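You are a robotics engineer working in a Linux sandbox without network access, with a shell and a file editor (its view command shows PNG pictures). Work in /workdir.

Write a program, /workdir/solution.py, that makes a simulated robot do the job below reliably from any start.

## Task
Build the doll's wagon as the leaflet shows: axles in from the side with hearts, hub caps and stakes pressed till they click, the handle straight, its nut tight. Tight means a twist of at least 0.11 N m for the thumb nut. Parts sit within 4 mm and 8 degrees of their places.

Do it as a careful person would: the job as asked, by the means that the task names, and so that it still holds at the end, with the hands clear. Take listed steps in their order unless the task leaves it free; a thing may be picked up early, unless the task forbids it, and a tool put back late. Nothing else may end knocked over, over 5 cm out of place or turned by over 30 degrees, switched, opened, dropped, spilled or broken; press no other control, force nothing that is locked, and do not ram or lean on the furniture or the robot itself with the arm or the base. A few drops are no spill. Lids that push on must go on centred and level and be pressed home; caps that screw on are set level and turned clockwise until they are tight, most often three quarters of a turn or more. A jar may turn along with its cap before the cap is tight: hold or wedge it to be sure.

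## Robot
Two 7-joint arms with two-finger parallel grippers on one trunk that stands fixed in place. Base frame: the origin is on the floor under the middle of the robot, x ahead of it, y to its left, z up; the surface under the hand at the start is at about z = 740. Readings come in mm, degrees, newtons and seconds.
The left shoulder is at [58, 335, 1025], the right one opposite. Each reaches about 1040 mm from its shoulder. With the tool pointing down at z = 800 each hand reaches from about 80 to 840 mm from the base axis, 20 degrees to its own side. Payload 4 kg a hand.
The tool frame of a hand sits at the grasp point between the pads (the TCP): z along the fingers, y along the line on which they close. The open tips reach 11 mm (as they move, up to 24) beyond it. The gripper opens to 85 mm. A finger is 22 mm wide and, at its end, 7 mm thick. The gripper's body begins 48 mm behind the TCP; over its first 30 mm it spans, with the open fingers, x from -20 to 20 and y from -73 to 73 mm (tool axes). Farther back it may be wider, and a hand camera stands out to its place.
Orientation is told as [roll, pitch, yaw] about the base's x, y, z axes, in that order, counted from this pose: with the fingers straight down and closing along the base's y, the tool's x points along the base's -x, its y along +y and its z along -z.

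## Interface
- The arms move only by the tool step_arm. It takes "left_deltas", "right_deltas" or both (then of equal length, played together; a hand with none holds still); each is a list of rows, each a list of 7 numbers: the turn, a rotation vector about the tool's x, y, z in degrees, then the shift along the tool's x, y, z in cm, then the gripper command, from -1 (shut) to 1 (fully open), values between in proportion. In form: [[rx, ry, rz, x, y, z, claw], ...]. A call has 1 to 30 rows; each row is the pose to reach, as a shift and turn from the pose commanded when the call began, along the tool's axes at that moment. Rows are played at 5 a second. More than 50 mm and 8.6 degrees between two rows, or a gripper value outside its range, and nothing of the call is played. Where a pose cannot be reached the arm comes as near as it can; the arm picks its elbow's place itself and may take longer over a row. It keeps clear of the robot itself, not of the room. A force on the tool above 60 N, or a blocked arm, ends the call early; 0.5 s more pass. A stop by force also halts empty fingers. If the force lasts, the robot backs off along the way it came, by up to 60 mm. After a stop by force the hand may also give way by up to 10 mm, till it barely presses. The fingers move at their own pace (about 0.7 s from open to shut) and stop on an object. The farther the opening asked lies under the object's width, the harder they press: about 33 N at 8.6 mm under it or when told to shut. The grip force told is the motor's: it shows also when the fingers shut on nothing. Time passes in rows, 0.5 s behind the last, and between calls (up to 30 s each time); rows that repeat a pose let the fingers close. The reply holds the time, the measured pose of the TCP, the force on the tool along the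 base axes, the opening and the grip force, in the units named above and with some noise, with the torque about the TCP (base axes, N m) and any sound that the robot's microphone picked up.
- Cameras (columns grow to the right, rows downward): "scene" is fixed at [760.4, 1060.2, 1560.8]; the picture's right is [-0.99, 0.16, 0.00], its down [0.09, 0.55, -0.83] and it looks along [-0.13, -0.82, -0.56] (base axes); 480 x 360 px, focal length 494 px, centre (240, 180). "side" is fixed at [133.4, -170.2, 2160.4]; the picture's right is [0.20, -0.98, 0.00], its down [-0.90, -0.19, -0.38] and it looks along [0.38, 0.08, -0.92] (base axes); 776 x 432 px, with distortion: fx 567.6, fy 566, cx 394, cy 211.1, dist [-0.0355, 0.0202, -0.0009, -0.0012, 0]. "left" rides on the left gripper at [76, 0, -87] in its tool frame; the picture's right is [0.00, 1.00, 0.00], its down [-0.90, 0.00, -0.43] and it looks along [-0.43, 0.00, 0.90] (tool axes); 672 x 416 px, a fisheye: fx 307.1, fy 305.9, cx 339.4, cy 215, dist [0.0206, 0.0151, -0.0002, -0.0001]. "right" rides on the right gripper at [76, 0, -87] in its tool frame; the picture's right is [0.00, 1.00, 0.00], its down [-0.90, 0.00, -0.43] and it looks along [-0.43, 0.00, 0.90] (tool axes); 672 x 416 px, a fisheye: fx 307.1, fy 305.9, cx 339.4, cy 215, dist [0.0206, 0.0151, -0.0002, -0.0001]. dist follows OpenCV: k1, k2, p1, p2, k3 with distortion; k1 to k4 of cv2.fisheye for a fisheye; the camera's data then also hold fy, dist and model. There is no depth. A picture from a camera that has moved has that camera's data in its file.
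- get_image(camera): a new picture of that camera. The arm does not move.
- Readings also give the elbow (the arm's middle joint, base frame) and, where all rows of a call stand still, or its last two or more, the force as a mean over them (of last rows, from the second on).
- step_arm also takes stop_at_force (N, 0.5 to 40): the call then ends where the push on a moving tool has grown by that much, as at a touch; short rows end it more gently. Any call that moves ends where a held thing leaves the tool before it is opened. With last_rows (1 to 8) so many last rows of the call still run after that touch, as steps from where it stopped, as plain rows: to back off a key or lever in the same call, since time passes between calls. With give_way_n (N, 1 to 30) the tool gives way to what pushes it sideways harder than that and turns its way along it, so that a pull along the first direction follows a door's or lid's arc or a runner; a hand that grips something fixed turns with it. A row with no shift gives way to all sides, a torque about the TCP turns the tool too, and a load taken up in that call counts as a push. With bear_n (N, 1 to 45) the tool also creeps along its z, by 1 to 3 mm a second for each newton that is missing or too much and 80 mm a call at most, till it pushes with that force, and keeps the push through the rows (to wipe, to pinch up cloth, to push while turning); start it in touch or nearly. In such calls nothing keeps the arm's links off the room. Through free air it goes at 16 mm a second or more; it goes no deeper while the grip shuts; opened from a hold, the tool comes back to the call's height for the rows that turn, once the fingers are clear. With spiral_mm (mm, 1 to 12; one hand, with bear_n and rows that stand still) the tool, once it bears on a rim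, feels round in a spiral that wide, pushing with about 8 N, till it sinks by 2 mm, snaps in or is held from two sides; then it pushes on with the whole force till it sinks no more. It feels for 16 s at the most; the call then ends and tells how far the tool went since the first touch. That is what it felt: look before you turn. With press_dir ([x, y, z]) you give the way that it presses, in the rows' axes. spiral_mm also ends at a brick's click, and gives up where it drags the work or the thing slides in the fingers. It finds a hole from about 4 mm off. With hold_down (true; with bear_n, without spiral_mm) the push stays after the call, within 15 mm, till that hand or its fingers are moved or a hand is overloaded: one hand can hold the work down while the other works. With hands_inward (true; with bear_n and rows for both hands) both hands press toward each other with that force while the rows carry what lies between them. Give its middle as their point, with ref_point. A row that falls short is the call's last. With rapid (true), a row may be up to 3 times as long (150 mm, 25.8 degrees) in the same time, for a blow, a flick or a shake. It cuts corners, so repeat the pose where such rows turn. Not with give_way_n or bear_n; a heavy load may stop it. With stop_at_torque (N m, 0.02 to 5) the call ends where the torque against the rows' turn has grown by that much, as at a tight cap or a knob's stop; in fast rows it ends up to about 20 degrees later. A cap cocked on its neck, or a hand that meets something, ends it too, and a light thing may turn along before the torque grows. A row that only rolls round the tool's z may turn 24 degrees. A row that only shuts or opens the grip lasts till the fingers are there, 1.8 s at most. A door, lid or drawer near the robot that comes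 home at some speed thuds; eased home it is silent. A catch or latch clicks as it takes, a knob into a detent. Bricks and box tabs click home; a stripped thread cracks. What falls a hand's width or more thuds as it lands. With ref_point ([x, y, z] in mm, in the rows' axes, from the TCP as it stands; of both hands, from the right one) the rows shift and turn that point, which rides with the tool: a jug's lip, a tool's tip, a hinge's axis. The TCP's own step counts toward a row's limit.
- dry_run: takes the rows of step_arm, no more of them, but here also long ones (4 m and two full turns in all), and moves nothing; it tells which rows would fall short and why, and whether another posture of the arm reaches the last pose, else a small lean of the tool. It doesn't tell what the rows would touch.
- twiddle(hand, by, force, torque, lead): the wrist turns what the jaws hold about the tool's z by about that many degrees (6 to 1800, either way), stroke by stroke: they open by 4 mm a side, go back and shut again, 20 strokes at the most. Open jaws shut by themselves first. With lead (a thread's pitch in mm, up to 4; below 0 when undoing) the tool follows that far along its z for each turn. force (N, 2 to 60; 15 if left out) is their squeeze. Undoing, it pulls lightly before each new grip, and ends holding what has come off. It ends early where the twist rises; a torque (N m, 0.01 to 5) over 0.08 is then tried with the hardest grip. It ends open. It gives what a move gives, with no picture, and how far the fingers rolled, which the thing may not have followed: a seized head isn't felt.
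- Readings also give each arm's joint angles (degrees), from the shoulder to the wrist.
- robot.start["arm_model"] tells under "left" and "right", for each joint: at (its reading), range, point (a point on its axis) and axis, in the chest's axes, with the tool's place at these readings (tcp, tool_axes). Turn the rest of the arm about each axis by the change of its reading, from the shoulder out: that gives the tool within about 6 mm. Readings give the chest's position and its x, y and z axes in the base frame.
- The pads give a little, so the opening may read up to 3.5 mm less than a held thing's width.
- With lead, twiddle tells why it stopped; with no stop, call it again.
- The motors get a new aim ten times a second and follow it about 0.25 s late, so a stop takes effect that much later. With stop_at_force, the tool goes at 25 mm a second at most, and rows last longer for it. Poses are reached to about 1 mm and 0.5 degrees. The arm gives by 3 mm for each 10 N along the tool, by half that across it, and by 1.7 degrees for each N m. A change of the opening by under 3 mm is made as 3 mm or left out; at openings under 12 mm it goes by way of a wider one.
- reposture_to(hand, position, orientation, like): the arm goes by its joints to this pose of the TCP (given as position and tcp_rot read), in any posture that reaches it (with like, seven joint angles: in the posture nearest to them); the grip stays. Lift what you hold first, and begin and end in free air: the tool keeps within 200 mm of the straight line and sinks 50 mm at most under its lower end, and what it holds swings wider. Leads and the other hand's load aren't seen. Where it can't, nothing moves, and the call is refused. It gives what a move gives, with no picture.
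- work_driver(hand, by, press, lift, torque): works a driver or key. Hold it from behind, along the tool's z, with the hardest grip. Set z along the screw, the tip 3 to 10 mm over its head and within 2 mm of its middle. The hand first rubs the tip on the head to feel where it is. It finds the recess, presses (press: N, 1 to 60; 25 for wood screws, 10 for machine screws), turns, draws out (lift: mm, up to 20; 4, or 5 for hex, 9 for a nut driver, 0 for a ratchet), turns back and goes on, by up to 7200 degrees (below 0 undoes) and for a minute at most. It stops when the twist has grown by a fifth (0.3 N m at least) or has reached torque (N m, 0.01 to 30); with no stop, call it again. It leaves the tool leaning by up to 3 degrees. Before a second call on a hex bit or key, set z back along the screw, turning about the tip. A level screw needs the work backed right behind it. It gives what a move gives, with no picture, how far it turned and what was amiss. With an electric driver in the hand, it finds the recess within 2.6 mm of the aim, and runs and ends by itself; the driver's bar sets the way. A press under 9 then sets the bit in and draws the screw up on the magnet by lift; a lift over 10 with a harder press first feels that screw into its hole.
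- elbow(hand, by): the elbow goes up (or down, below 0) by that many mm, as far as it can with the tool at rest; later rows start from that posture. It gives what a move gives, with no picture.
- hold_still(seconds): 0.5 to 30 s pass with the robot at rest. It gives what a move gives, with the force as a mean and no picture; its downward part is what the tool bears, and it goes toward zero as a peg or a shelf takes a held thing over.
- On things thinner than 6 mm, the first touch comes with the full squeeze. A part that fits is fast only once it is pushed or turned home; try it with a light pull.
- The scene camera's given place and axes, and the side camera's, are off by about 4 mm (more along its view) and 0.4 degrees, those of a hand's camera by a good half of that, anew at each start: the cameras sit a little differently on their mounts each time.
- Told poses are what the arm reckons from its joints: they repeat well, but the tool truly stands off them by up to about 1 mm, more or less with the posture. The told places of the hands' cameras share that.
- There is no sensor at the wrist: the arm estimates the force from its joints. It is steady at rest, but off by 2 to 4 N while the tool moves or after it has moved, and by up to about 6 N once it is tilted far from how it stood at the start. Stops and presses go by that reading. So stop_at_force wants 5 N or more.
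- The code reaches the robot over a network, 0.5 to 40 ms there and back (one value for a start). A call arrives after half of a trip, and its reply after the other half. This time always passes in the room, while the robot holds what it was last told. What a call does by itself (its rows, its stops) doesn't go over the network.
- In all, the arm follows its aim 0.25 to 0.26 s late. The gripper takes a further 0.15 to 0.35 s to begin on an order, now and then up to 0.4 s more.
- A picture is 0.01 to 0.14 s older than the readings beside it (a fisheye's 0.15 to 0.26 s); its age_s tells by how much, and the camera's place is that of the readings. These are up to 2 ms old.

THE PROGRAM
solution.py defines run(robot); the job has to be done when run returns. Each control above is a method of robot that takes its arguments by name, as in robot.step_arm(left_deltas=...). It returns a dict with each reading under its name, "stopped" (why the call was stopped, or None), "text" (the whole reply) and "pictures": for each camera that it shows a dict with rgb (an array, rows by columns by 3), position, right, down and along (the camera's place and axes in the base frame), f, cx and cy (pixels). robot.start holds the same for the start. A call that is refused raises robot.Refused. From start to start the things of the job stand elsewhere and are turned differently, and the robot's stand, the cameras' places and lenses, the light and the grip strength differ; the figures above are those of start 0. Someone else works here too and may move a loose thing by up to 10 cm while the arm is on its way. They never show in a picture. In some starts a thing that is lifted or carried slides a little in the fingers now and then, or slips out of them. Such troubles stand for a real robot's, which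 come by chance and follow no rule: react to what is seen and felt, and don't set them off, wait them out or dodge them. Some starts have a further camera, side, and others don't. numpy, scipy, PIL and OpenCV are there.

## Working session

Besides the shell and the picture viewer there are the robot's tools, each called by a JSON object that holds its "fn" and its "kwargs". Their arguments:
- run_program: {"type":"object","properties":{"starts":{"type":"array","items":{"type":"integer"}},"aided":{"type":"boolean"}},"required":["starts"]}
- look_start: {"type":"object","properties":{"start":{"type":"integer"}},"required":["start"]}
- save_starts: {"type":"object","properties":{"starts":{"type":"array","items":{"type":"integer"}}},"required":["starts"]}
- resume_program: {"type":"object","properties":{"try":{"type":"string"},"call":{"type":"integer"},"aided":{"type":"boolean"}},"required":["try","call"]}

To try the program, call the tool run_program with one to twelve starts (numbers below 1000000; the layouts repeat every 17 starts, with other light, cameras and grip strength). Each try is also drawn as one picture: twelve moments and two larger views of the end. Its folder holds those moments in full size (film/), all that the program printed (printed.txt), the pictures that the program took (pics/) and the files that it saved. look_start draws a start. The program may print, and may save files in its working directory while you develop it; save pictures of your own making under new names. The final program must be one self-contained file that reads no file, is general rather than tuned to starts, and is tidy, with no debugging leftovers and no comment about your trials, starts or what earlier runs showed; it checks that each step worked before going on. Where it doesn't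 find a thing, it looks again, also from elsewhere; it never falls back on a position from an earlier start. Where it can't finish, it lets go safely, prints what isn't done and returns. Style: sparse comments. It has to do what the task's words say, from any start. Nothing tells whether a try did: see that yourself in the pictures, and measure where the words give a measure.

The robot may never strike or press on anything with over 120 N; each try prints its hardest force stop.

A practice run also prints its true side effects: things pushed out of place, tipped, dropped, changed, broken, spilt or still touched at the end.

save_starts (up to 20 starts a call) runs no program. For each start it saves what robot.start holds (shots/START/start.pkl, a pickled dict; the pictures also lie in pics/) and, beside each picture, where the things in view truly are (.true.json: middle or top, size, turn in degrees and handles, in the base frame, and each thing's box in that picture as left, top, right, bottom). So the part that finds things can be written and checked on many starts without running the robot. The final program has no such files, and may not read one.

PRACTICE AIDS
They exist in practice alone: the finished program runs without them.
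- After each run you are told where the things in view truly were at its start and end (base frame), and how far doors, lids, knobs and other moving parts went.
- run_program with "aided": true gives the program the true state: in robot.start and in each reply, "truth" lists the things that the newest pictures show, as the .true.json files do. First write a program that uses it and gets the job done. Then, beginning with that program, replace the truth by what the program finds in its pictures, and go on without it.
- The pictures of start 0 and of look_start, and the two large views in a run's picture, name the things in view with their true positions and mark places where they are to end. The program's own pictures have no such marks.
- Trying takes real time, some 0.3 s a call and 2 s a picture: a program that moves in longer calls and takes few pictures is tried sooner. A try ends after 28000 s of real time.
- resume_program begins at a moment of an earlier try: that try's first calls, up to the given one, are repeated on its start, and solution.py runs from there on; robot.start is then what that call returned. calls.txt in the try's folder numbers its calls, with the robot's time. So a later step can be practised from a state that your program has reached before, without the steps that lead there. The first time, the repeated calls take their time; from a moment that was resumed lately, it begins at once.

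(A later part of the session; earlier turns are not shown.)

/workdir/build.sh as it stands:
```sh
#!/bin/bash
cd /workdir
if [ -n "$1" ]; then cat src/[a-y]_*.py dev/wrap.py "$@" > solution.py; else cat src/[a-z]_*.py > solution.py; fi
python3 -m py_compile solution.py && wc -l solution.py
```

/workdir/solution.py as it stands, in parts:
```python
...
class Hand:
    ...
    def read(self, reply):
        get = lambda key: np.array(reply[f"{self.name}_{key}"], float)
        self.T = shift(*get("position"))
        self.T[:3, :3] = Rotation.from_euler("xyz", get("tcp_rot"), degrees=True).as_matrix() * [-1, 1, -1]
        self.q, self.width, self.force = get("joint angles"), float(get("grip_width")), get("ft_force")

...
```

```bash
cd /workdir && sed -n 331,630p src/g_build.py
```

```text
        left, right = self.hands
        self.stage("wheels")
        self.see_body(right)
        for wheel in filter(None, (self.part("wheel", bore(end, FAR_SIDE + 7)) for end in AXLES)):
            self.confirm(wheel, [self.overview])
        places = [bore(x, y, -1) @ turn(Z * a) for a in (0, 180)]
        goals = [self.body.pose() @ shift(0, 4) @ place for place in places]
        _, thing, goal = self.fetch(kind, goals, right.pieces(self.behind(right, x, 0), 0))
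        place = places[goal is goals[1]]
        self.present(left, thing, shift(0, start + 20, -22) @ place)
        self.push_home(right, x)
        self.insert(left, thing, self.body.pose() @ place, -self.body.pose()[:3, 1], start, slack)
        return thing

    def fit_wheel(self, x):
        wheel = self.slip_on("wheel", x, FAR_SIDE + 8, 31, 4)
        self.release(self.left, wheel, bore(x, FAR_SIDE + 8, -1) @ shift(-1.5))
        self.lift(self.right, 60)

    def fit_cap(self, x):
        left, right, body = *self.hands, self.body
        cap = self.part("cap", bore(x, FAR_SIDE + 15))
        if cap:
            self.see_body(right)
            self.push_home(right, x)
        else:
            cap = self.slip_on("cap", x, FAR_SIDE + 14, 17, 5.5)
            self.release(left, cap, bore(x, FAR_SIDE + 16, -1))
        self.grip(left, 0)
        outside, way = body.pose() @ buffer(x, FAR_SIDE + 51, -1), body.pose()[:3, 1]
        self.travel(left, shift(0, 0, 50) @ outside)
        self.settle(left, outside)
        self.line(left, shift(*-way * 8) @ outside, 3, stop_at_force=6)
        starts = {left: shift(*way * 7) @ left.aim, right: shift(*-way * 7) @ right.aim}
        self.lines({left: shift(*-way * 6) @ left.aim, right: shift(*way * 6) @ right.aim}, 2)
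        clicked = self.press({left: -way, right: way}, 20)
        self.lines(starts, 3)
        self.lines({hand: shift(0, 0, 60) @ hand.aim for hand in starts}, 20)
        for hand in starts:
            hand.busy, hand.free = False, hand.aim
        if not clicked:
            self.see_body(left)
            self.confirm(cap, [self.overview])
            raise Trouble("the hub cap did not click")
        self.fast.add(cap)

    def turn_over(self):
        """Stands the wagon on its rear end by the tongue, turns it about and lets it down on its wheels."""
        left, body = self.left, self.body
        self.stage("upright")
        self.take(left, body, TONGUE, lift=False)
        start, tool = body.pose(), inv(body.T)
        if self.play({left: [start @ tipped(68 * s, 1.5, False) @ tool for s in eased(18)]}):
            raise Trouble("the wagon could not be raised")
        self.lift(left, 40)
        self.travel(left, start @ tipped(68, 40) @ tool, steady=True)
        self.settle(left, start @ tipped(90, 30) @ tool)
        self.line(left, start @ tipped(90, 8) @ tool, 10, stop_at_force=10)
        self.line(left, start @ tipped(90, -1) @ tool, 2, stop_at_force=6)
        self.play({left: [start @ shift(258 * np.sin(np.radians(25 * s))) @ tipped(90 + 25 * s) @ tool
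                          for s in eased(8)]}, stop_at_force=15)
        T = inv(start) @ left.aim
        hinge = put(T @ body.T, TONGUE_END)
        self.play({left: [start @ shift(0, 0, put(tipped(115 + 65 * s), TONGUE_END)[2] - hinge[2])
                          @ about(hinge, turn(Y * 10 * s)) @ T for s in eased(24)]})
        body.on, body.T = None, start @ UPRIGHT
        self.let_go(left)
        self.locate(body)
        if not self.upright():
            raise Trouble("the wagon did not come down on its wheels")

    def fetch_for(self, kind, places, helper=None):
        """Takes a part for one of these places on the wagon, leaving room for a helping hand at a pose."""
        self.stage("upright")
        self.see_body(self.right)
        self.confirm_rails()
        goals = [self.body.pose() @ place for place in places]
        crowd = [] if helper is None else self.right.pieces(self.body.pose() @ helper, 0)
        hand, thing, goal = self.fetch(kind, goals, crowd)
        return hand, thing, next(place for place, T in zip(places, goals) if T is goal)

    def seat_stake(self, corner):
        hand, stake, place = self.fetch_for("stake", twins("stake", frame((*corner, HOME), -Z, X)))
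        self.present(hand, stake, shift(0, 0, 40) @ place)
        self.insert(hand, stake, self.body.pose() @ place, -Z, 13, 5, 1.8)
        self.release(hand, stake, shift(0, 0, SEATED - HOME) @ place)

    def press_stakes(self, y):
        """Presses the front and the rear stake of a side home, each hand keeping the wagon down for the other."""
        self.stage("upright")
        self.see_body(self.right)
        pair = sorted((self.part("stake", shift(x, y, HOME)) for x in (-87, 87)), key=lambda t: -t.middle()[1])
        for stake in pair:
            self.confirm(stake, [self.overview])
        tops, overs = [put(t.pose(), (0, 0, -48)) for t in pair], {}
        for hand, top in zip(self.hands, tops):
            self.grip(hand, 0)
            outward, around = unit(top - np.mean(tops, 0)), self.obstacles(hand, pair)
            poses = [frame(top + Z * (tip_of(0) + 5), -Z, spin(Z, a) @ outward) for a in (0, -30, 30, -60, 60, -90, 90)]
            overs[hand] = min(poses, key=lambda T: round(self.cost(hand, T, 0, around), 1))
            self.travel(hand, shift(0, 0, 30) @ overs[hand])
            hand.busy = True
        self.lines(overs, 15)
        due = self.clicks + len(set(pair) - self.fast)
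        self.lines({hand: shift(0, 0, -12) @ T for hand, T in overs.items()}, 2)
        for hand, stake in zip(self.hands, pair):
            if self.clicks < due and stake not in self.fast and self.press({hand: -Z}, 22):
                self.fast.add(stake)
            self.line(hand, shift(0, 0, -12) @ overs[hand], 4)
        if self.clicks >= due:
            self.fast.update(pair)
        self.lines({hand: shift(0, 0, 3) @ T for hand, T in overs.items()}, 3)
        self.lines({hand: shift(0, 0, 50) @ T for hand, T in overs.items()}, 20)
        for hand, stake in zip(self.hands, pair):
            hand.busy, hand.free = False, hand.aim
            stake.T = shift(0, 0, HOME - stake.T[2, 3]) @ stake.T
        if not self.fast.issuperset(pair):
            raise Trouble("a stake did not click")

    def fit_rail(self, kind, place):
        hand, rail, place = self.fetch_for(kind, twins(kind, place))
        self.present(hand, rail, shift(0, 0, 60 - place[2, 3]) @ place)
        self.insert(hand, rail, shift(0, 0, -0.5) @ self.body.pose() @ place, -Z, 43.5 - place[2, 3], 7)
        self.release(hand, rail, place)

    def fit_handle(self):
        left, right, body = *self.hands, self.body
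        _, handle, place = self.fetch_for("handle", [shift(*STUD)], ON_DECK)
        self.present(left, handle, shift(0, 0, 45) @ place)
        self.grip(right, 0)
        deck = body.pose() @ ON_DECK
        self.travel(right, shift(0, 0, 55) @ deck)
        right.busy = True
        self.settle(right, shift(0, 0, 4) @ deck)
        self.line(right, shift(0, 0, -7) @ deck, 2)
        T = body.pose() @ place @ inv(handle.T)
        self.settle(left, shift(0, 0, 26) @ T)
        self.line(left, shift(0, 0, 14) @ T, 1.5, stop_at_force=5)
        if (left.T - T)[2, 3] > 16.5:
            self.play({left: [left.aim] * 3}, bear_n=8, spiral_mm=4, press_dir=(-Z @ T[:3, :3]).tolist())
            left.aim = left.T
        self.line(left, shift(0, 0, (T - left.aim)[2, 3] - 0.5) @ left.aim, 2.5, stop_at_force=6)
        if (left.T - T)[2, 3] > 5:
            raise Trouble("the handle does not go on its stud")
        handle.on, handle.T = body, place
        self.let_go(left)
        self.lift(right, 60)

    def see_handle(self, hand):
        """Measures how the handle hangs on its stud."""
        handle = self.part("handle", shift(*STUD))
        self.see_body(hand)
        before = handle.T
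        for droop, swing in itertools.product((8, 0), (0, -12, 12)):
            handle.T = shift(*STUD) @ shift(0, 0, droop / 4) @ turn(Z * swing) @ turn(Y * droop)
            if self.check(handle, [self.overview], (1, 1, 2, 2, 6, 10), 12, 0.6) and norm(handle.T[:2, 3] - STUD[:2]) < 4:
                return
        handle.T = before
        self.confirm(handle, [self.overview])

    def hold_handle(self):
        """The left hand takes the handle by its crossbar and holds it level and straight, allowing for the nut's
        twist, which turns the body a shade."""
        left, handle = self.left, self.part("handle", shift(*STUD))
        self.reach(left, handle, CROSSBAR, (2, 2, 3, 2, 10, 10))
        left.busy, left.opening, handle.T = True, CROSSBAR.opening, shift(*STUD)
        self.line(left, handle.pose() @ turn(-Z) @ CROSSBAR.T, 3)

    def fit_nut(self):
        left, right, body = *self.hands, self.body
        nut = self.part("nut", shift(*STUD) @ shift(0, 0, 12))
        self.see_handle(left)
        if nut:
            self.hold_handle()
        else:
            _, nut, place = self.fetch_for("nut", [shift(*STUD) @ shift(0, 0, 16)])
            self.hold_handle()
            self.present(right, nut, shift(0, 0, 40) @ place)
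            T = body.pose() @ place @ inv(nut.T)
            self.settle(right, shift(0, 0, 10) @ T)
            self.line(right, T, 1.5, stop_at_force=6)
            self.play({right: [shift(*2.5 * np.sin(np.pi * s) * spin(Z, 1080 * s)[0]) @ right.aim
                               for s in np.linspace(0, 1, 28)]})
            nut.on, nut.T = body, place
        self.screw(nut)
        self.let_go(right)
        self.let_go(left)

    def screw(self, nut):
        """Turns the nut in strokes short enough to keep the fingers off the front rail, till it is tight."""
        right = self.right
        self.grip(right, 36)
        for stroke in range(60):
            T = self.body.pose() @ frame(put(nut.T, (0, 0, 7 + tip_of(24))), -Z, -X) @ turn(Z * -35)
            if norm((T - right.T)[:3, 3]) > 20:
                self.travel(right, T @ HOVER)
            self.line(right, T, 25)
            if stroke == 3 and not self.sits(nut, [self.look(self.left), self.look(right)]):
                self.let_go(right)
                self.let_go(self.left)
                self.confirm(nut, [self.look(self.left)])
                raise Trouble("the nut was not seen on its stud")
            reply = self.call("twiddle", hand="right", by=70, lead=1.25, torque=TIGHT)
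            right.aim, right.claw, right.opening = right.T, 36 / 42.5 - 1, 38
            if "torque asked for" in (reply["stopped"] or ""):
                nut.T = shift(0, 0, STUD[2] + 9 - nut.T[2, 3]) @ nut.T
                self.fast.add(nut)
                return
            nut.T = shift(0, 0, -0.24 * (nut.T[2, 3] > STUD[2] + 9)) @ nut.T
        raise Trouble("the nut does not get tight")

    def inspect(self):
        """Tightening the nut drags the body along its axles, so the wheels are nudged up against it again."""
        right = self.right
        self.see_body(right)
        for x in () if self.daring else AXLES:
            beside = self.body.pose() @ frame((x, FAR_SIDE + 39, AXLE_DEPTH + 14 + tip_of(0)), -Z, Y)
            if self.cost(right, beside, 0, self.obstacles(right)) < np.inf:
                self.grip(right, 0)
                self.travel(right, beside @ HOVER)
                self.settle(right, beside)
                self.line(right, beside @ shift(-18), 2, stop_at_force=8)
                self.line(right, beside, 4)
                self.lift(right, 70)
                self.see_body(right)
        self.confirm_rails()
        self.inspected = True

    def steps(self):
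        """The steps that are still to do, in the leaflet's order, as (name, method, arguments)."""
        ends, sides = dict(zip(AXLES, ("front", "rear"))), {42: "left", -42: "right"}
        for x, end in ends.items():
            if not self.part("axle", bore(x, HEART_SIDE - 14 + SHAFT)):
                yield f"{end} axle", self.fit_axle, x
        for x, end in ends.items():
            if not self.part("wheel", bore(x, FAR_SIDE + 7)):
                yield f"second {end} wheel", self.fit_wheel, x
        for x, end in ends.items():
            if self.part("cap", bore(x, FAR_SIDE + 15)) not in self.fast:
                yield f"{end} hub cap", self.fit_cap, x
        if not self.upright():
            yield "turning the wagon over", self.turn_over
        for x, y in CORNERS:
            if not self.part("stake", shift(x, y, HOME)):
                yield f"{'front' if x > 0 else 'rear'} {sides[y]} stake", self.seat_stake, (x, y)
        for y, side in sides.items():
            if any(self.part("stake", shift(x, y, HOME)) not in self.fast for x in (-87, 87)):
                yield f"pressing the {side} stakes", self.press_stakes, y
        for name, (kind, place) in zip(("right", "left", "rear", "front"), RAILS):
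            if not self.part(kind, place):
                yield f"{name} rail", self.fit_rail, kind, place
        if not self.part("handle", shift(*STUD)):
            yield "handle", self.fit_handle
        if self.part("nut", shift(*STUD) @ shift(0, 0, 12)) not in self.fast:
            yield "thumb nut", self.fit_nut
        if not self.inspected:
            yield "last check", self.inspect

    def tidy_up(self):
        """Frees the hands after a step that went wrong and finds what has got lost. An axle with its wheel on
        is hard to pick up, so it waits in the hand."""
        kept = [t for t in self.of("axle") if t.on is self.left and len(self.load(t)) > 1 and self.daring < 2]
        self.free_hands(kept)
        for axle in kept:
            self.travel(self.left, self.places["axles"] @ shift(0, 0, -150) @ bore(40, -250) @ turn(Y * 3) @ inv(axle.T), steady=True)
            self.left.busy = True
        if not self.body.lost:
            self.attempt(self.see_body, self.right)
        for thing in sorted((t for t in self.things if t.lost), key=lambda t: t is not self.body):
            self.locate(thing)
        for axle, wheel in itertools.product(self.loose("axle"), self.loose("wheel")):
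            x, y, z = put(inv(axle.pose()), wheel.middle())
            if np.hypot(x, y) < 12 and -SHAFT < z < 0 and abs(wheel.T[:3, 2] @ axle.T[:3, 2]) > 0.85:
                wheel.on, wheel.T = axle, shift(0, 0, z)

    def build(self):
        failures = self.failures
        for name, step, *arguments in iter(lambda: next(self.steps(), None), None):
            self.daring = 0.6 * failures.get(name, 0)
            trouble = self.attempt(step, *arguments)
            for hand in self.hands:
                hand.busy &= bool(trouble)
            while trouble:
                print(f"{name}: {trouble}")
                failures[name] = failures.get(name, 0) + 1
                if failures[name] > 9:
                    return
                self.daring = 0.6 * failures[name]
                trouble = self.attempt(self.tidy_up)

    @staticmethod
    def attempt(action, *arguments):
        """Does something; returns the trouble it ran into, if any."""
        try:
            action(*arguments)
        except Exception as trouble:
            return trouble
        return None
```

```bash
cd /workdir && cat src/e_find.py src/a_geom.py
```

```text
# ---------------------------------------------------------------- finding the parts

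KIT = {"body": 1, "rack": 1, "cradle": 1, "long rail": 2, "short rail": 2, "handle": 1, "nut": 1, "cap": 2}
FLATS = ("long rail", "short rail", "handle")
CROSSING = [{"wheel", "axle"}] + [{"stake", kind} for kind in FLATS]


def guesses(thing):
    """Poses to start a fit from: a wheel may lean, a fallen cap may point any way, and an axle may be farther along
    its line or the other way round."""
    if thing.kind == "cap" and thing.on is None and abs(thing.T[2, 2]) < 0.9:
        return [about(thing.middle(), turn(Z * a)) @ thing.T for a in range(0, 360, 30)]
    if thing.kind == "wheel" and thing.on is None and abs(thing.T[2, 2]) < 0.1:
        foot, across = thing.middle() - 28 * Z, unit(np.cross(Z, thing.T[:3, 2]))
        return [thing.T] + [about(foot + h * Z, turn(across * a)) @ thing.T for a in (-17, 17) for h in (0, 46)]
    if thing.kind != "axle":
        return [thing.T]
    ways = [thing.T] + [about(thing.middle(), turn(Z * 180)) @ thing.T] * (thing.on is None)
    return [T @ shift(0, 0, z) for T in ways for z in (0, -6, 6, -12, 12, -18, 18)]


def nearest(views, thing):
    return sorted(views, key=lambda view: norm(view.pose()[:2, 3] - thing.middle()[:2]))[:6]


def apart(thing, T, rivals):
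    centres = put(T, [s.centre for s in thing.solids])
    return all(s.distance(put(inv(R), centres)).min() > 1 for s, R in rivals)


class Finder(Rig):
    """Keeps track of where the things are."""

    def of(self, *kinds):
        return [t for t in self.things if t.kind in kinds]

    def match(self, thing, views, give=FLAT, reach=8, beside=None):
        """Fits a thing, with one `beside` it, to the views; returns the share of its outline that matched and a score."""
        hits, count = fit({thing: give, **({beside: STILL} if beside else {})}, views, self.scene(), reach)[0]
        return hits / max(count, 15), 1.7 * hits - 0.7 * count

    def match_best(self, thing, poses, views, *how):
        """The same from the best of several first guesses."""
        results = [(self.match(thing, views, *how), thing.T) for thing.T in poses]
        result, thing.T = max(results, key=lambda result: result[0][1])
        return result

    def check(self, thing, views, give=FLAT, reach=10, least=0.5):
        """Fits a thing to the views; where they do not show it, it keeps its pose and False is returned."""
        before = thing.T
        if self.match(thing, views, give, reach)[0] < least:
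            thing.T = before
            return False
        return True

    def doubt(self, thing, views):
        """Fits a thing that should not have moved; True if the views show that it has."""
        before = thing.T
        share, score = self.match(thing, views, STILL, 5)
        thing.T = thing.T if share > 0.45 else before
        return score < -12

    def candidates(self, thing, lie, views, low, high, floor=0.0):
        """Poses in which the views seem to show the thing, where no other thing is known to be, the best first."""
        T, colours, yaws = lie
        pieces = [(s, T @ inv(thing.pose()) @ P) for t in {thing, *self.load(thing)} for s, P in t.pieces()]
        pieces += [(s, P) for kind, P in CONTENTS.get(thing.kind, []) for s in SHAPES[kind]]
        known = [t for t in self.scene() if not t.rides(thing)]
        rivals = [p for t in known if {t.kind, thing.kind} not in CROSSING for p in t.pieces()]
        for score, P in search(pieces, colours, yaws, views, low, high, known, floor):
            if score > 0.3 and apart(thing, P @ T, rivals):
                rivals += [(s, P @ T) for s in thing.solids]
                yield P @ T

    def lies_plainly(self, thing):
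        holder = {"wheel": "rack", "axle": "cradle"}.get(thing.kind)
        out = any(separation(thing.pieces(), t.pieces(), 2) >= 2 for t in self.of(holder))
        lies = LIES[thing.kind][:-1 if out else None]
        return any(abs(put(T, thing.centre)[2] + TABLE - thing.middle()[2]) < 2
                   and abs(abs(T[2, 2]) - abs(thing.T[2, 2])) < 0.12 for T, *_ in lies)

    def rest(self, thing, views):
        """Fits a loose thing as it lies on the table or, if that cannot be, propped up on something."""
        result, flat = self.match_best(thing, guesses(thing), views), thing.T
        others = [p for t in self.scene() for p in t.pieces()
                  if not t.rides(thing) and t.kind not in CONTENTS and {t.kind, thing.kind} != {"wheel", "axle"}]
        sunk = thing.kind not in FLATS and separation(thing.pieces(), others, 0) < -2
        odd = sunk or not self.lies_plainly(thing)
        if len(views) > 1 and (odd or result[0] < 0.75):
            freed = [self.match(thing, views, FREE, reach) for reach in (14, 6)][-1]
            bed = TOP.pieces() + (others if sunk else [])
            for _ in range(6):
                thing.T = shift(0, 0, separation(thing.pieces(), bed, 0) < -1) @ thing.T
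            better = freed[0] > result[0] + 0.15 and self.possible(thing)
            result, thing.T = (freed, thing.T) if odd or better else (result, flat)
        if thing.kind in FLATS and thing.T[2, 2] < 0:
            thing.T = thing.T @ about(thing.centre, OVER)
        thing.propped = not self.lies_plainly(thing)
        return result

    def possible(self, thing):
        """Whether a loose thing can lie so: not afloat, not in the table, not in another of its kind and not where
        it was missed again and again."""
        if sum(separation(thing.pieces(), miss, 2) < 2 for miss in thing.misses) > 2:
            return False
        own = self.bulk(thing)
        alike = [p for t in self.scene() if t.kind == thing.kind and t is not thing for p in t.pieces()]
        rests = separation(own, TOP.pieces(), 0) > -3 and separation(own, self.clutter(thing) + TOP.pieces() * (thing.kind == "wheel"), 4) < 4
        return apart(thing, thing.T, alike) and (rests or self.lies_plainly(thing))

    def likely(self, thing, views, low, high, count):
        """So many candidates for each way that a thing may lie: on the table, on a rail or on the wagon."""
        floors = [0, 10] if thing.kind == "stake" else [0]
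        if self.body.T[2, 3] > TABLE + 50 and thing is not self.body:
            floors += [DECK] + [DECK + 18, DECK + 36] * (thing.kind in FLATS)
        return [T for lie in LIES[thing.kind] for floor in floors
                for T in itertools.islice(self.candidates(thing, lie, views, low, high, floor), count)]

    def recognise(self, thing, views, spot, radius, count=3):
        """Gives a loose thing the pose near a spot that suits the views best; False if none does."""
        low, high = np.maximum(spot[:2] - radius, self.low - 60), np.minimum(spot[:2] + radius, self.high + 60)
        poses = [thing.T] + self.likely(thing, views, low, np.maximum(high, low), count)
        least = 0.4 * thing.solids[0].radius
        best = least, thing.T, thing.propped
        for thing.T in poses:
            share, score = self.rest(thing, nearest(views, thing))
            score *= 0.85 if thing.propped else 1
            if share > (0.62 if thing.kind == "wheel" else 0.5) and score > best[0] and self.possible(thing):
                best = score, thing.T, thing.propped
        _, thing.T, thing.propped = best
        return best[0] > least

    def has_moved(self, thing, views):
        """Whether the views show a loose thing at a new place, which it is then given."""
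        T, before = thing.T, thing.middle()
        doubted, thing.T = self.doubt(thing, views), T
        return doubted and self.recognise(thing, views, before, 110) and norm(thing.middle() - before) > 8

    def watch(self, spot, count=2, distance=260):
        """Pictures of a spot from different sides: one from above, then aslant."""
        views, idle = [], sorted(self.idle(), key=lambda hand: norm(hand.shoulder - spot))
        for hand, yaw in itertools.product(idle, (60, 150, 300, 240, 20)):
            if len(views) < count:
                stances = [(heading(spot - hand.shoulder) + hand.side * (yaw + a), tilt)
                           for tilt in ((-12, -22, 0, 30) if views else (10, -10, 30, -25)) for a in (0, 20, -20)]
                views += filter(None, [self.look_at(hand, spot, distance, stances, 0.2)])
        return views

    def sweep(self, offset):
        """Pictures from above, each hand's of its half of the table."""
        places = [(430, 360, 20), (770, 350, 20), (680, 110, 40), (420, 110, 100)]
        stances = [(turned, tilt) for tilt in (15, 5, -8, -20) for turned in (0, 25, -20, 50)]
        views = [self.look_at(hand, np.array([x - offset, self.middle + (y + offset) * hand.side, TABLE]), 340,
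                              [((yaw + offset + a) * hand.side, b) for a, b in stances])
                 for hand in self.idle() for x, y, yaw in places]
        return [v for v in views if v]

    def hints(self, thing):
        """Spots where a thing may be: where it was last, then whatever looks like it on the table."""
        yield np.r_[thing.middle()[:2], TABLE + 10]
        for offset in (0, 70):
            views = self.sweep(offset)
            if self.recognise(thing, views, self.body.middle(), 900, 5):
                yield thing.middle()
            yield from [put(T, thing.centre) for T in self.likely(thing, views, self.low, self.high, 1)]

    def locate(self, thing):
        thing.lost, last = True, thing.T
        for spot in self.hints(thing):
            views = self.watch(spot, *(4, 210) * (thing.kind == "cap"))
            for other in self.scene()[:-1]:
                near = norm((other.middle() - spot)[:2]) < 110 + other.solids[0].radius
                if near and other.on is None and other.kind not in ("block", *CONTENTS) and thing is not self.body:
                    self.has_moved(other, views)
            if self.recognise(thing, views, spot, 170):
                there = thing.middle()
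                if norm((there - spot)[:2]) < 60 or self.recognise(thing, self.watch(there), there, 40):
                    thing.lost = False
                    return
        thing.T = last
        if len(thing.misses) < 3:
            raise Trouble(f"the {thing.kind} is nowhere to be seen")
        thing.misses = []
        self.locate(thing)

    def find_block(self):
        views = [View(h, self.robot.start["pictures"][h.name], self.hands) for h in self.hands]
        for hand in self.hands:
            self.reposture(hand, hand.T, hand.posture(hand.T)[0])
        block = Thing("block", shift())
        for x, y, yaw in ((680, 110, 30), (720, 50, 60), (640, 180, 0)):
            views += filter(None, [self.look_at(h, np.array([x, y * h.side - 60, TABLE]), 380, [(yaw * h.side, 0)])
                                   for h in self.hands])
            for block.T in self.candidates(block, LIES["block"][0], views, (620, -400), (860, 250)):
                if self.match(block, views[2:])[0] > 0.3:
                    return block, views
        raise Trouble("the work place is not in view")

    def survey(self):
        """Finds all things and, from them, how the cameras sit on the hands."""
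        self.things, self.fixed = [], [TRUNK]
        block, views = self.find_block()
        self.things.append(block)
        self.fixed.append(furniture(block))
        self.middle = block.T[1, 3]
        self.right.wall = self.middle + WALL
        self.low, self.high = np.array([200, self.middle - 520]), np.array([980, self.middle + 560])
        for offset in (0, 70):
            views += self.sweep(offset)
            for kind, count in KIT.items():
                found = self.candidates(Thing(kind, shift()), LIES[kind][0], views, self.low, self.high)
                for T in itertools.islice(found, count - len(self.of(kind))):
                    self.things += [Thing(kind, T)] + [Thing(k, T @ P) for k, P in CONTENTS.get(kind, [])]
            missing = [kind for kind, count in KIT.items() if len(self.of(kind)) < count]
            if not missing:
                break
        else:
            raise Trouble(f"not found: {', '.join(missing)}")
        self.body = self.of("body")[0]
        marks = dict.fromkeys(self.of("body", "block", "cap", *FLATS), FLAT)
        for hand in (self.right, self.left):
            s = hand.side
            for yaw, tilt in ((110, -15), (190, 30), (260, -10)):
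                stances = [(s * (yaw + a), tilt * b) for b in (1, 0.5, 0) for a in (0, -25, 25)]
                views += filter(None, [self.look_at(hand, self.body.middle() + (-30, 30 * s, 0), 230, stances)])
            fit(marks, [v for v in views[2:] if v.hand is hand], self.scene(), tune=True)
        for thing in self.things:
            if thing.kind in FLATS:
                self.recognise(thing, nearest(views[2:], thing), thing.middle(), 30)
            else:
                self.match(thing, nearest(views[2:], thing), *[(2, 2, 0, 0, 0, 2), 4] * (thing.kind == "wheel"))
        for _ in CORNERS:
            stake = Thing("stake", self.body.T)
            self.things.append(stake)
            stake.lost = True
            if self.recognise(stake, views[2:], self.body.middle(), 900, 5):
                stake.lost = False
            else:
                self.locate(stake)
"""Builds the doll's wagon with two arms and their hand cameras. Lengths in mm, angles in degrees."""
import contextlib
import itertools

import cv2
import numpy as np
from scipy.spatial import ConvexHull
from scipy.spatial.transform import Rotation

TABLE = 740.0
X, Y, Z = np.eye(3)
inv, norm = np.linalg.inv, np.linalg.norm


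class Trouble(Exception):
    """A step did not work."""


class NoWay(Trouble):
    """No path was found, and nothing has moved."""


# ---------------------------------------------------------------- poses

def shift(x=0.0, y=0.0, z=0.0):
    T = np.eye(4)
    T[:3, 3] = x, y, z
    return T


def turn(vector):
    T = np.eye(4)
    T[:3, :3] = cv2.Rodrigues(np.radians(np.asarray(vector, float)))[0]
    return T


def turn_of(T):
    return Rotation.from_matrix(T[:3, :3]).as_rotvec(degrees=True)


def unit(v):
    return v / (norm(v, axis=-1, keepdims=True) + 1e-12)


def frame(origin, z, x):
    """The pose with this z axis and with its x axis as near to x as can be."""
    T = shift(*origin)
    T[:3, 2] = unit(np.asarray(z, float))
    T[:3, 1] = unit(np.cross(T[:3, 2], x))
    T[:3, 0] = np.cross(T[:3, 1], T[:3, 2])
    return T


def put(T, points):
    return np.asarray(points, float) @ T[:3, :3].T + T[:3, 3]


def about(point, T):
    return shift(*point) @ T @ shift(*-np.asarray(point, float))


def level(x, y, yaw, z=TABLE):
    return shift(x, y, z) @ turn(Z * yaw)


def heading(v):
    return np.degrees(np.arctan2(v[1], v[0]))


def angle(a, b):
    return np.degrees(np.arccos(np.clip(unit(a) @ unit(b), -1, 1)))


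def wrap(degrees):
    return (degrees + 180) % 360 - 180


def between(A, B, s):
    D = inv(A) @ B
    return A @ shift(*D[:3, 3] * s) @ turn(turn_of(D) * s)


# ---------------------------------------------------------------- shapes

class Solid:
    """A convex piece. Paint (a hole, a disc) is only seen, never touched."""

    def __init__(self, points, colour=None, paint=False):
        points = np.asarray(points, float)
        hull = ConvexHull(points)
        self.colour, self.paint = colour, paint
        self.corners = points[hull.vertices]
        self.planes = hull.equations[np.unique(hull.equations.round(3), axis=0, return_index=True)[1]]
        self.centre = (points.min(0) + points.max(0)) / 2
        self.radius = norm(points - self.centre, axis=1).max()
        step = max(5.0, self.radius / 9)
        edges = {tuple(sorted(e)) for t in hull.simplices for e in itertools.combinations(t, 2)}
        skin = np.vstack([np.linspace(points[i], points[j], int(norm(points[i] - points[j]) / step) + 2)
                          for i, j in sorted(edges)])
        skin = skin[np.argsort(-norm(skin - self.centre, axis=1), kind="stable")]
        self.skin = skin[np.unique(np.round((skin - self.centre) / step), axis=0, return_index=True)[1]]

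    def distance(self, points):
        return (points @ self.planes[:, :3].T + self.planes[:, 3]).max(-1)


def box(xs, ys, zs, colour=None, bevel=0.0):
    corners = np.array(list(itertools.product(xs, ys, zs)), float)
    inward = np.sign(corners.mean(0) - corners) * bevel
    return Solid(np.vstack([corners + inward * (1 - e) for e in np.eye(3)]), colour)


def lathe(profile, colour=None, at=np.eye(4), sides=24, **more):
    """A solid round the z axis of `at`, from (z, radius) pairs."""
    a = np.arange(sides) * 2 * np.pi / sides
    return Solid(put(at, [(r * c, r * s, z) for z, r in profile for c, s in zip(np.cos(a), np.sin(a))]),
                 colour, **more)


def spot(point, normal, radius, colour="hole", proud=0.2):
    at = frame(point, normal, np.roll(normal, 1))
    return lathe([(proud - 0.05, radius), (proud, radius)], colour, at, paint=True)


def rail(length, colour):
    return [box((-length / 2, length / 2), (-11, 11), (0, 10), colour, 0.8)] + [
        spot((s * (length / 2 - 13), 0, z), n, 5.5) for s in (-1, 1) for z, n in ((10, Z), (0, -Z))]


AXLES = (62, -62)                       # the body's frame: deck top, x to the tongue, z up when on its wheels
AXLE_DEPTH, HALF_WIDTH, STUD = -44, 55, (142, 0, -30)
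CORNERS = [(-87, 42), (-87, -42), (87, 42), (87, -42)]
SHAFT = 151

# Axles, caps and stakes have their origin at the leading end and go in along their z.
SHAPES = {
    "body": [box((-100, 100), (-55, 55), (-10, 0), "red", 0.8), box((73, 172), (-12, 12), (-40, -30), "wood", 0.6),
             lathe([(0, 4), (23, 4)], "steel", shift(*STUD), 12)]
            + [box((x - 11, x + 11), (-55, 55), (-56, -10), "wood", 0.6) for x in AXLES]
            + [spot((x, s * 55, AXLE_DEPTH), s * Y, 3.5) for x in AXLES for s in (-1, 1)]
            + [spot((x, y, 0), Z, 3.7) for x, y in CORNERS],
    "wheel": [lathe([(-7, 26.5), (-5.5, 28), (5.5, 28), (7, 26.5)], "black", sides=32)]
             + [spot(s * 7 * Z, s * Z, 19.6, "yellow") for s in (-1, 1)]
             + [spot(s * 7 * Z, s * Z, 5, proud=0.4) for s in (-1, 1)],
    "axle": [lathe([(-SHAFT, 3), (-3, 3)], "pale", sides=16), lathe([(-3, 3), (-2, 3), (0, 1.5)], "pale", sides=16),
             lathe([(-SHAFT - 12, 8), (-SHAFT - 11, 9), (-SHAFT, 9)], "ivory")],
    "cap": [lathe([(-13, 7.3), (-11, 8.8), (0, 8.8)], "blue"), spot((0, 0, 0), Z, 3.7)],
    "stake": [lathe([(-9, 3.5), (-2, 3.5), (0, 1.8)], "wood", sides=16), lathe([(-21, 8.5), (-9, 8.5)], "wood"),
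              lathe([(-48, 3), (-46, 4.9), (-21, 4.9)], "wood", sides=16)],
    "long rail": rail(200, "white"),
    "short rail": rail(110, "blue"),
    "handle": [box((-11, 90), (-11, 11), (0, 9), "red", 0.8), box((87, 101), (-24, 24), (0, 9), "red", 1.2),
               spot((0, 0, 9), Z, 4.4), spot((0, 0, 0), -Z, 4.4)],
    "nut": [lathe([(0, 10.7), (1.5, 12.1), (12.5, 12.1), (14, 10.7)], "brass"), spot((0, 0, 14), Z, 4.6)],
    "rack": [box((-49, 49), (-74, 74), (0, 16), "brown")],
    "cradle": [box((-60, 60), (-40, 40), (0, 6), "brown")]
              + [box((x - 4.5, x + 4.5), (-40, 40), (6, 23), "brown") for x in (-45, 45)],
    "block": [box((-20, 20), (-80, 80), (0, 20), "brown")] + [spot((0, y, 20), Z, 3.7) for y in (-60, -20, 20, 60)],
}
```

```bash
cd /workdir && ./build.sh && python3 - <<'E'
import ast,re,collections
src=open('solution.py').read()
t=ast.parse(src)
names=collections.Counter(re.findall(r'[A-Za-z_]\w*',src))
defs=set()
for n in ast.walk(t):
    if isinstance(n,(ast.FunctionDef,ast.ClassDef)): defs.add(n.name)
    if isinstance(n,ast.Name) and isinstance(n.ctx,ast.Store): defs.add(n.id)
    if isinstance(n,ast.Attribute) and isinstance(n.ctx,ast.Store): defs.add(n.attr)
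    if isinstance(n,ast.arg): defs.add(n.arg)
print('once:',[d for d in defs if names[d]<2])
# unused args / locals
for f in ast.walk(t):
    if isinstance(f,ast.FunctionDef):
        loads={n.id for n in ast.walk(f) if isinstance(n,ast.Name) and isinstance(n.ctx,ast.Load)}
        st={n.id for n in ast.walk(f) if isinstance(n,ast.Name) and isinstance(n.ctx,ast.Store)}|{a.arg for a in f.args.args}
        u=[s for s in st-loads if s not in('_','self')]
        if u: print(f.name,u)
attrs_l={n.attr for n in ast.walk(t) if isinstance(n,ast.Attribute) and isinstance(n.ctx,ast.Load)}
attrs_s={n.attr for n in ast.walk(t) if isinstance(n,ast.Attribute) and isinstance(n.ctx,ast.Store)}
print('attrs never read:',attrs_s-attrs_l)
print('long lines:',[(i+1,len(l)) for i,l in enumerate(src.split('\n')) if len(l)>125])
print([l.strip() for l in src.split('\n') if 'print(' in l or 'open(' in l])
E
grep -n '#' solution.py | cut -c1-170
```

```text
2203 solution.py
once: []
attrs never read: set()
long lines: [(823, 130), (1012, 142), (1414, 128), (1674, 127), (2156, 134)]
['print(f"a fitted {thing.kind} cannot be seen")', 'print(f"{name}: {trouble}")', 'print(f"Nothing is done: {trouble}.")', 'print(f"Not done: {\', \'.join(undone)}." if undone else "The wagon is built.")']
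23:# ---------------------------------------------------------------- poses
83:# ---------------------------------------------------------------- shapes
130:AXLES = (62, -62)                       # the body's frame: deck top, x to the tongue, z up when on its wheels
135:# Axles, caps and stakes have their origin at the leading end and go in along their z.
232:# ---------------------------------------------------------------- seeing
358:        # An edge that a known thing of the same colour accounts for is no evidence.
388:# How far a fit may move something along and about its x, y and z.
442:# The ways each kind lies: its pose over a spot of the table, its colours with their heights, the turns to try.
443:# An axle's second way is with a wheel on it; the last way of a wheel or an axle is in its holder.
514:# ---------------------------------------------------------------- arms
842:            # The elbow wanders as the joints turn, so where a wall is or may be near, it is checked more often.
905:# ---------------------------------------------------------------- finding the parts
1146:# ---------------------------------------------------------------- handling
1153:# How each kind may be held: the point, the width there, how far under it the tips go, the turns of the closing
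1154:# line from its y axis and, if the hold will do to fit it, the least, best and most angle from its z to the tool's.
1173:# What has fallen the wrong way up is let go aslant, so that it topples.
1564:# ---------------------------------------------------------------- building
1579:UPRIGHT = shift(7, 0, -DECK) @ OVER     # the body after it is turned over, in its frame before that
1609:# For each stage of the upturned body: its best place, the room it needs, and poses the left and right hand must take.
```

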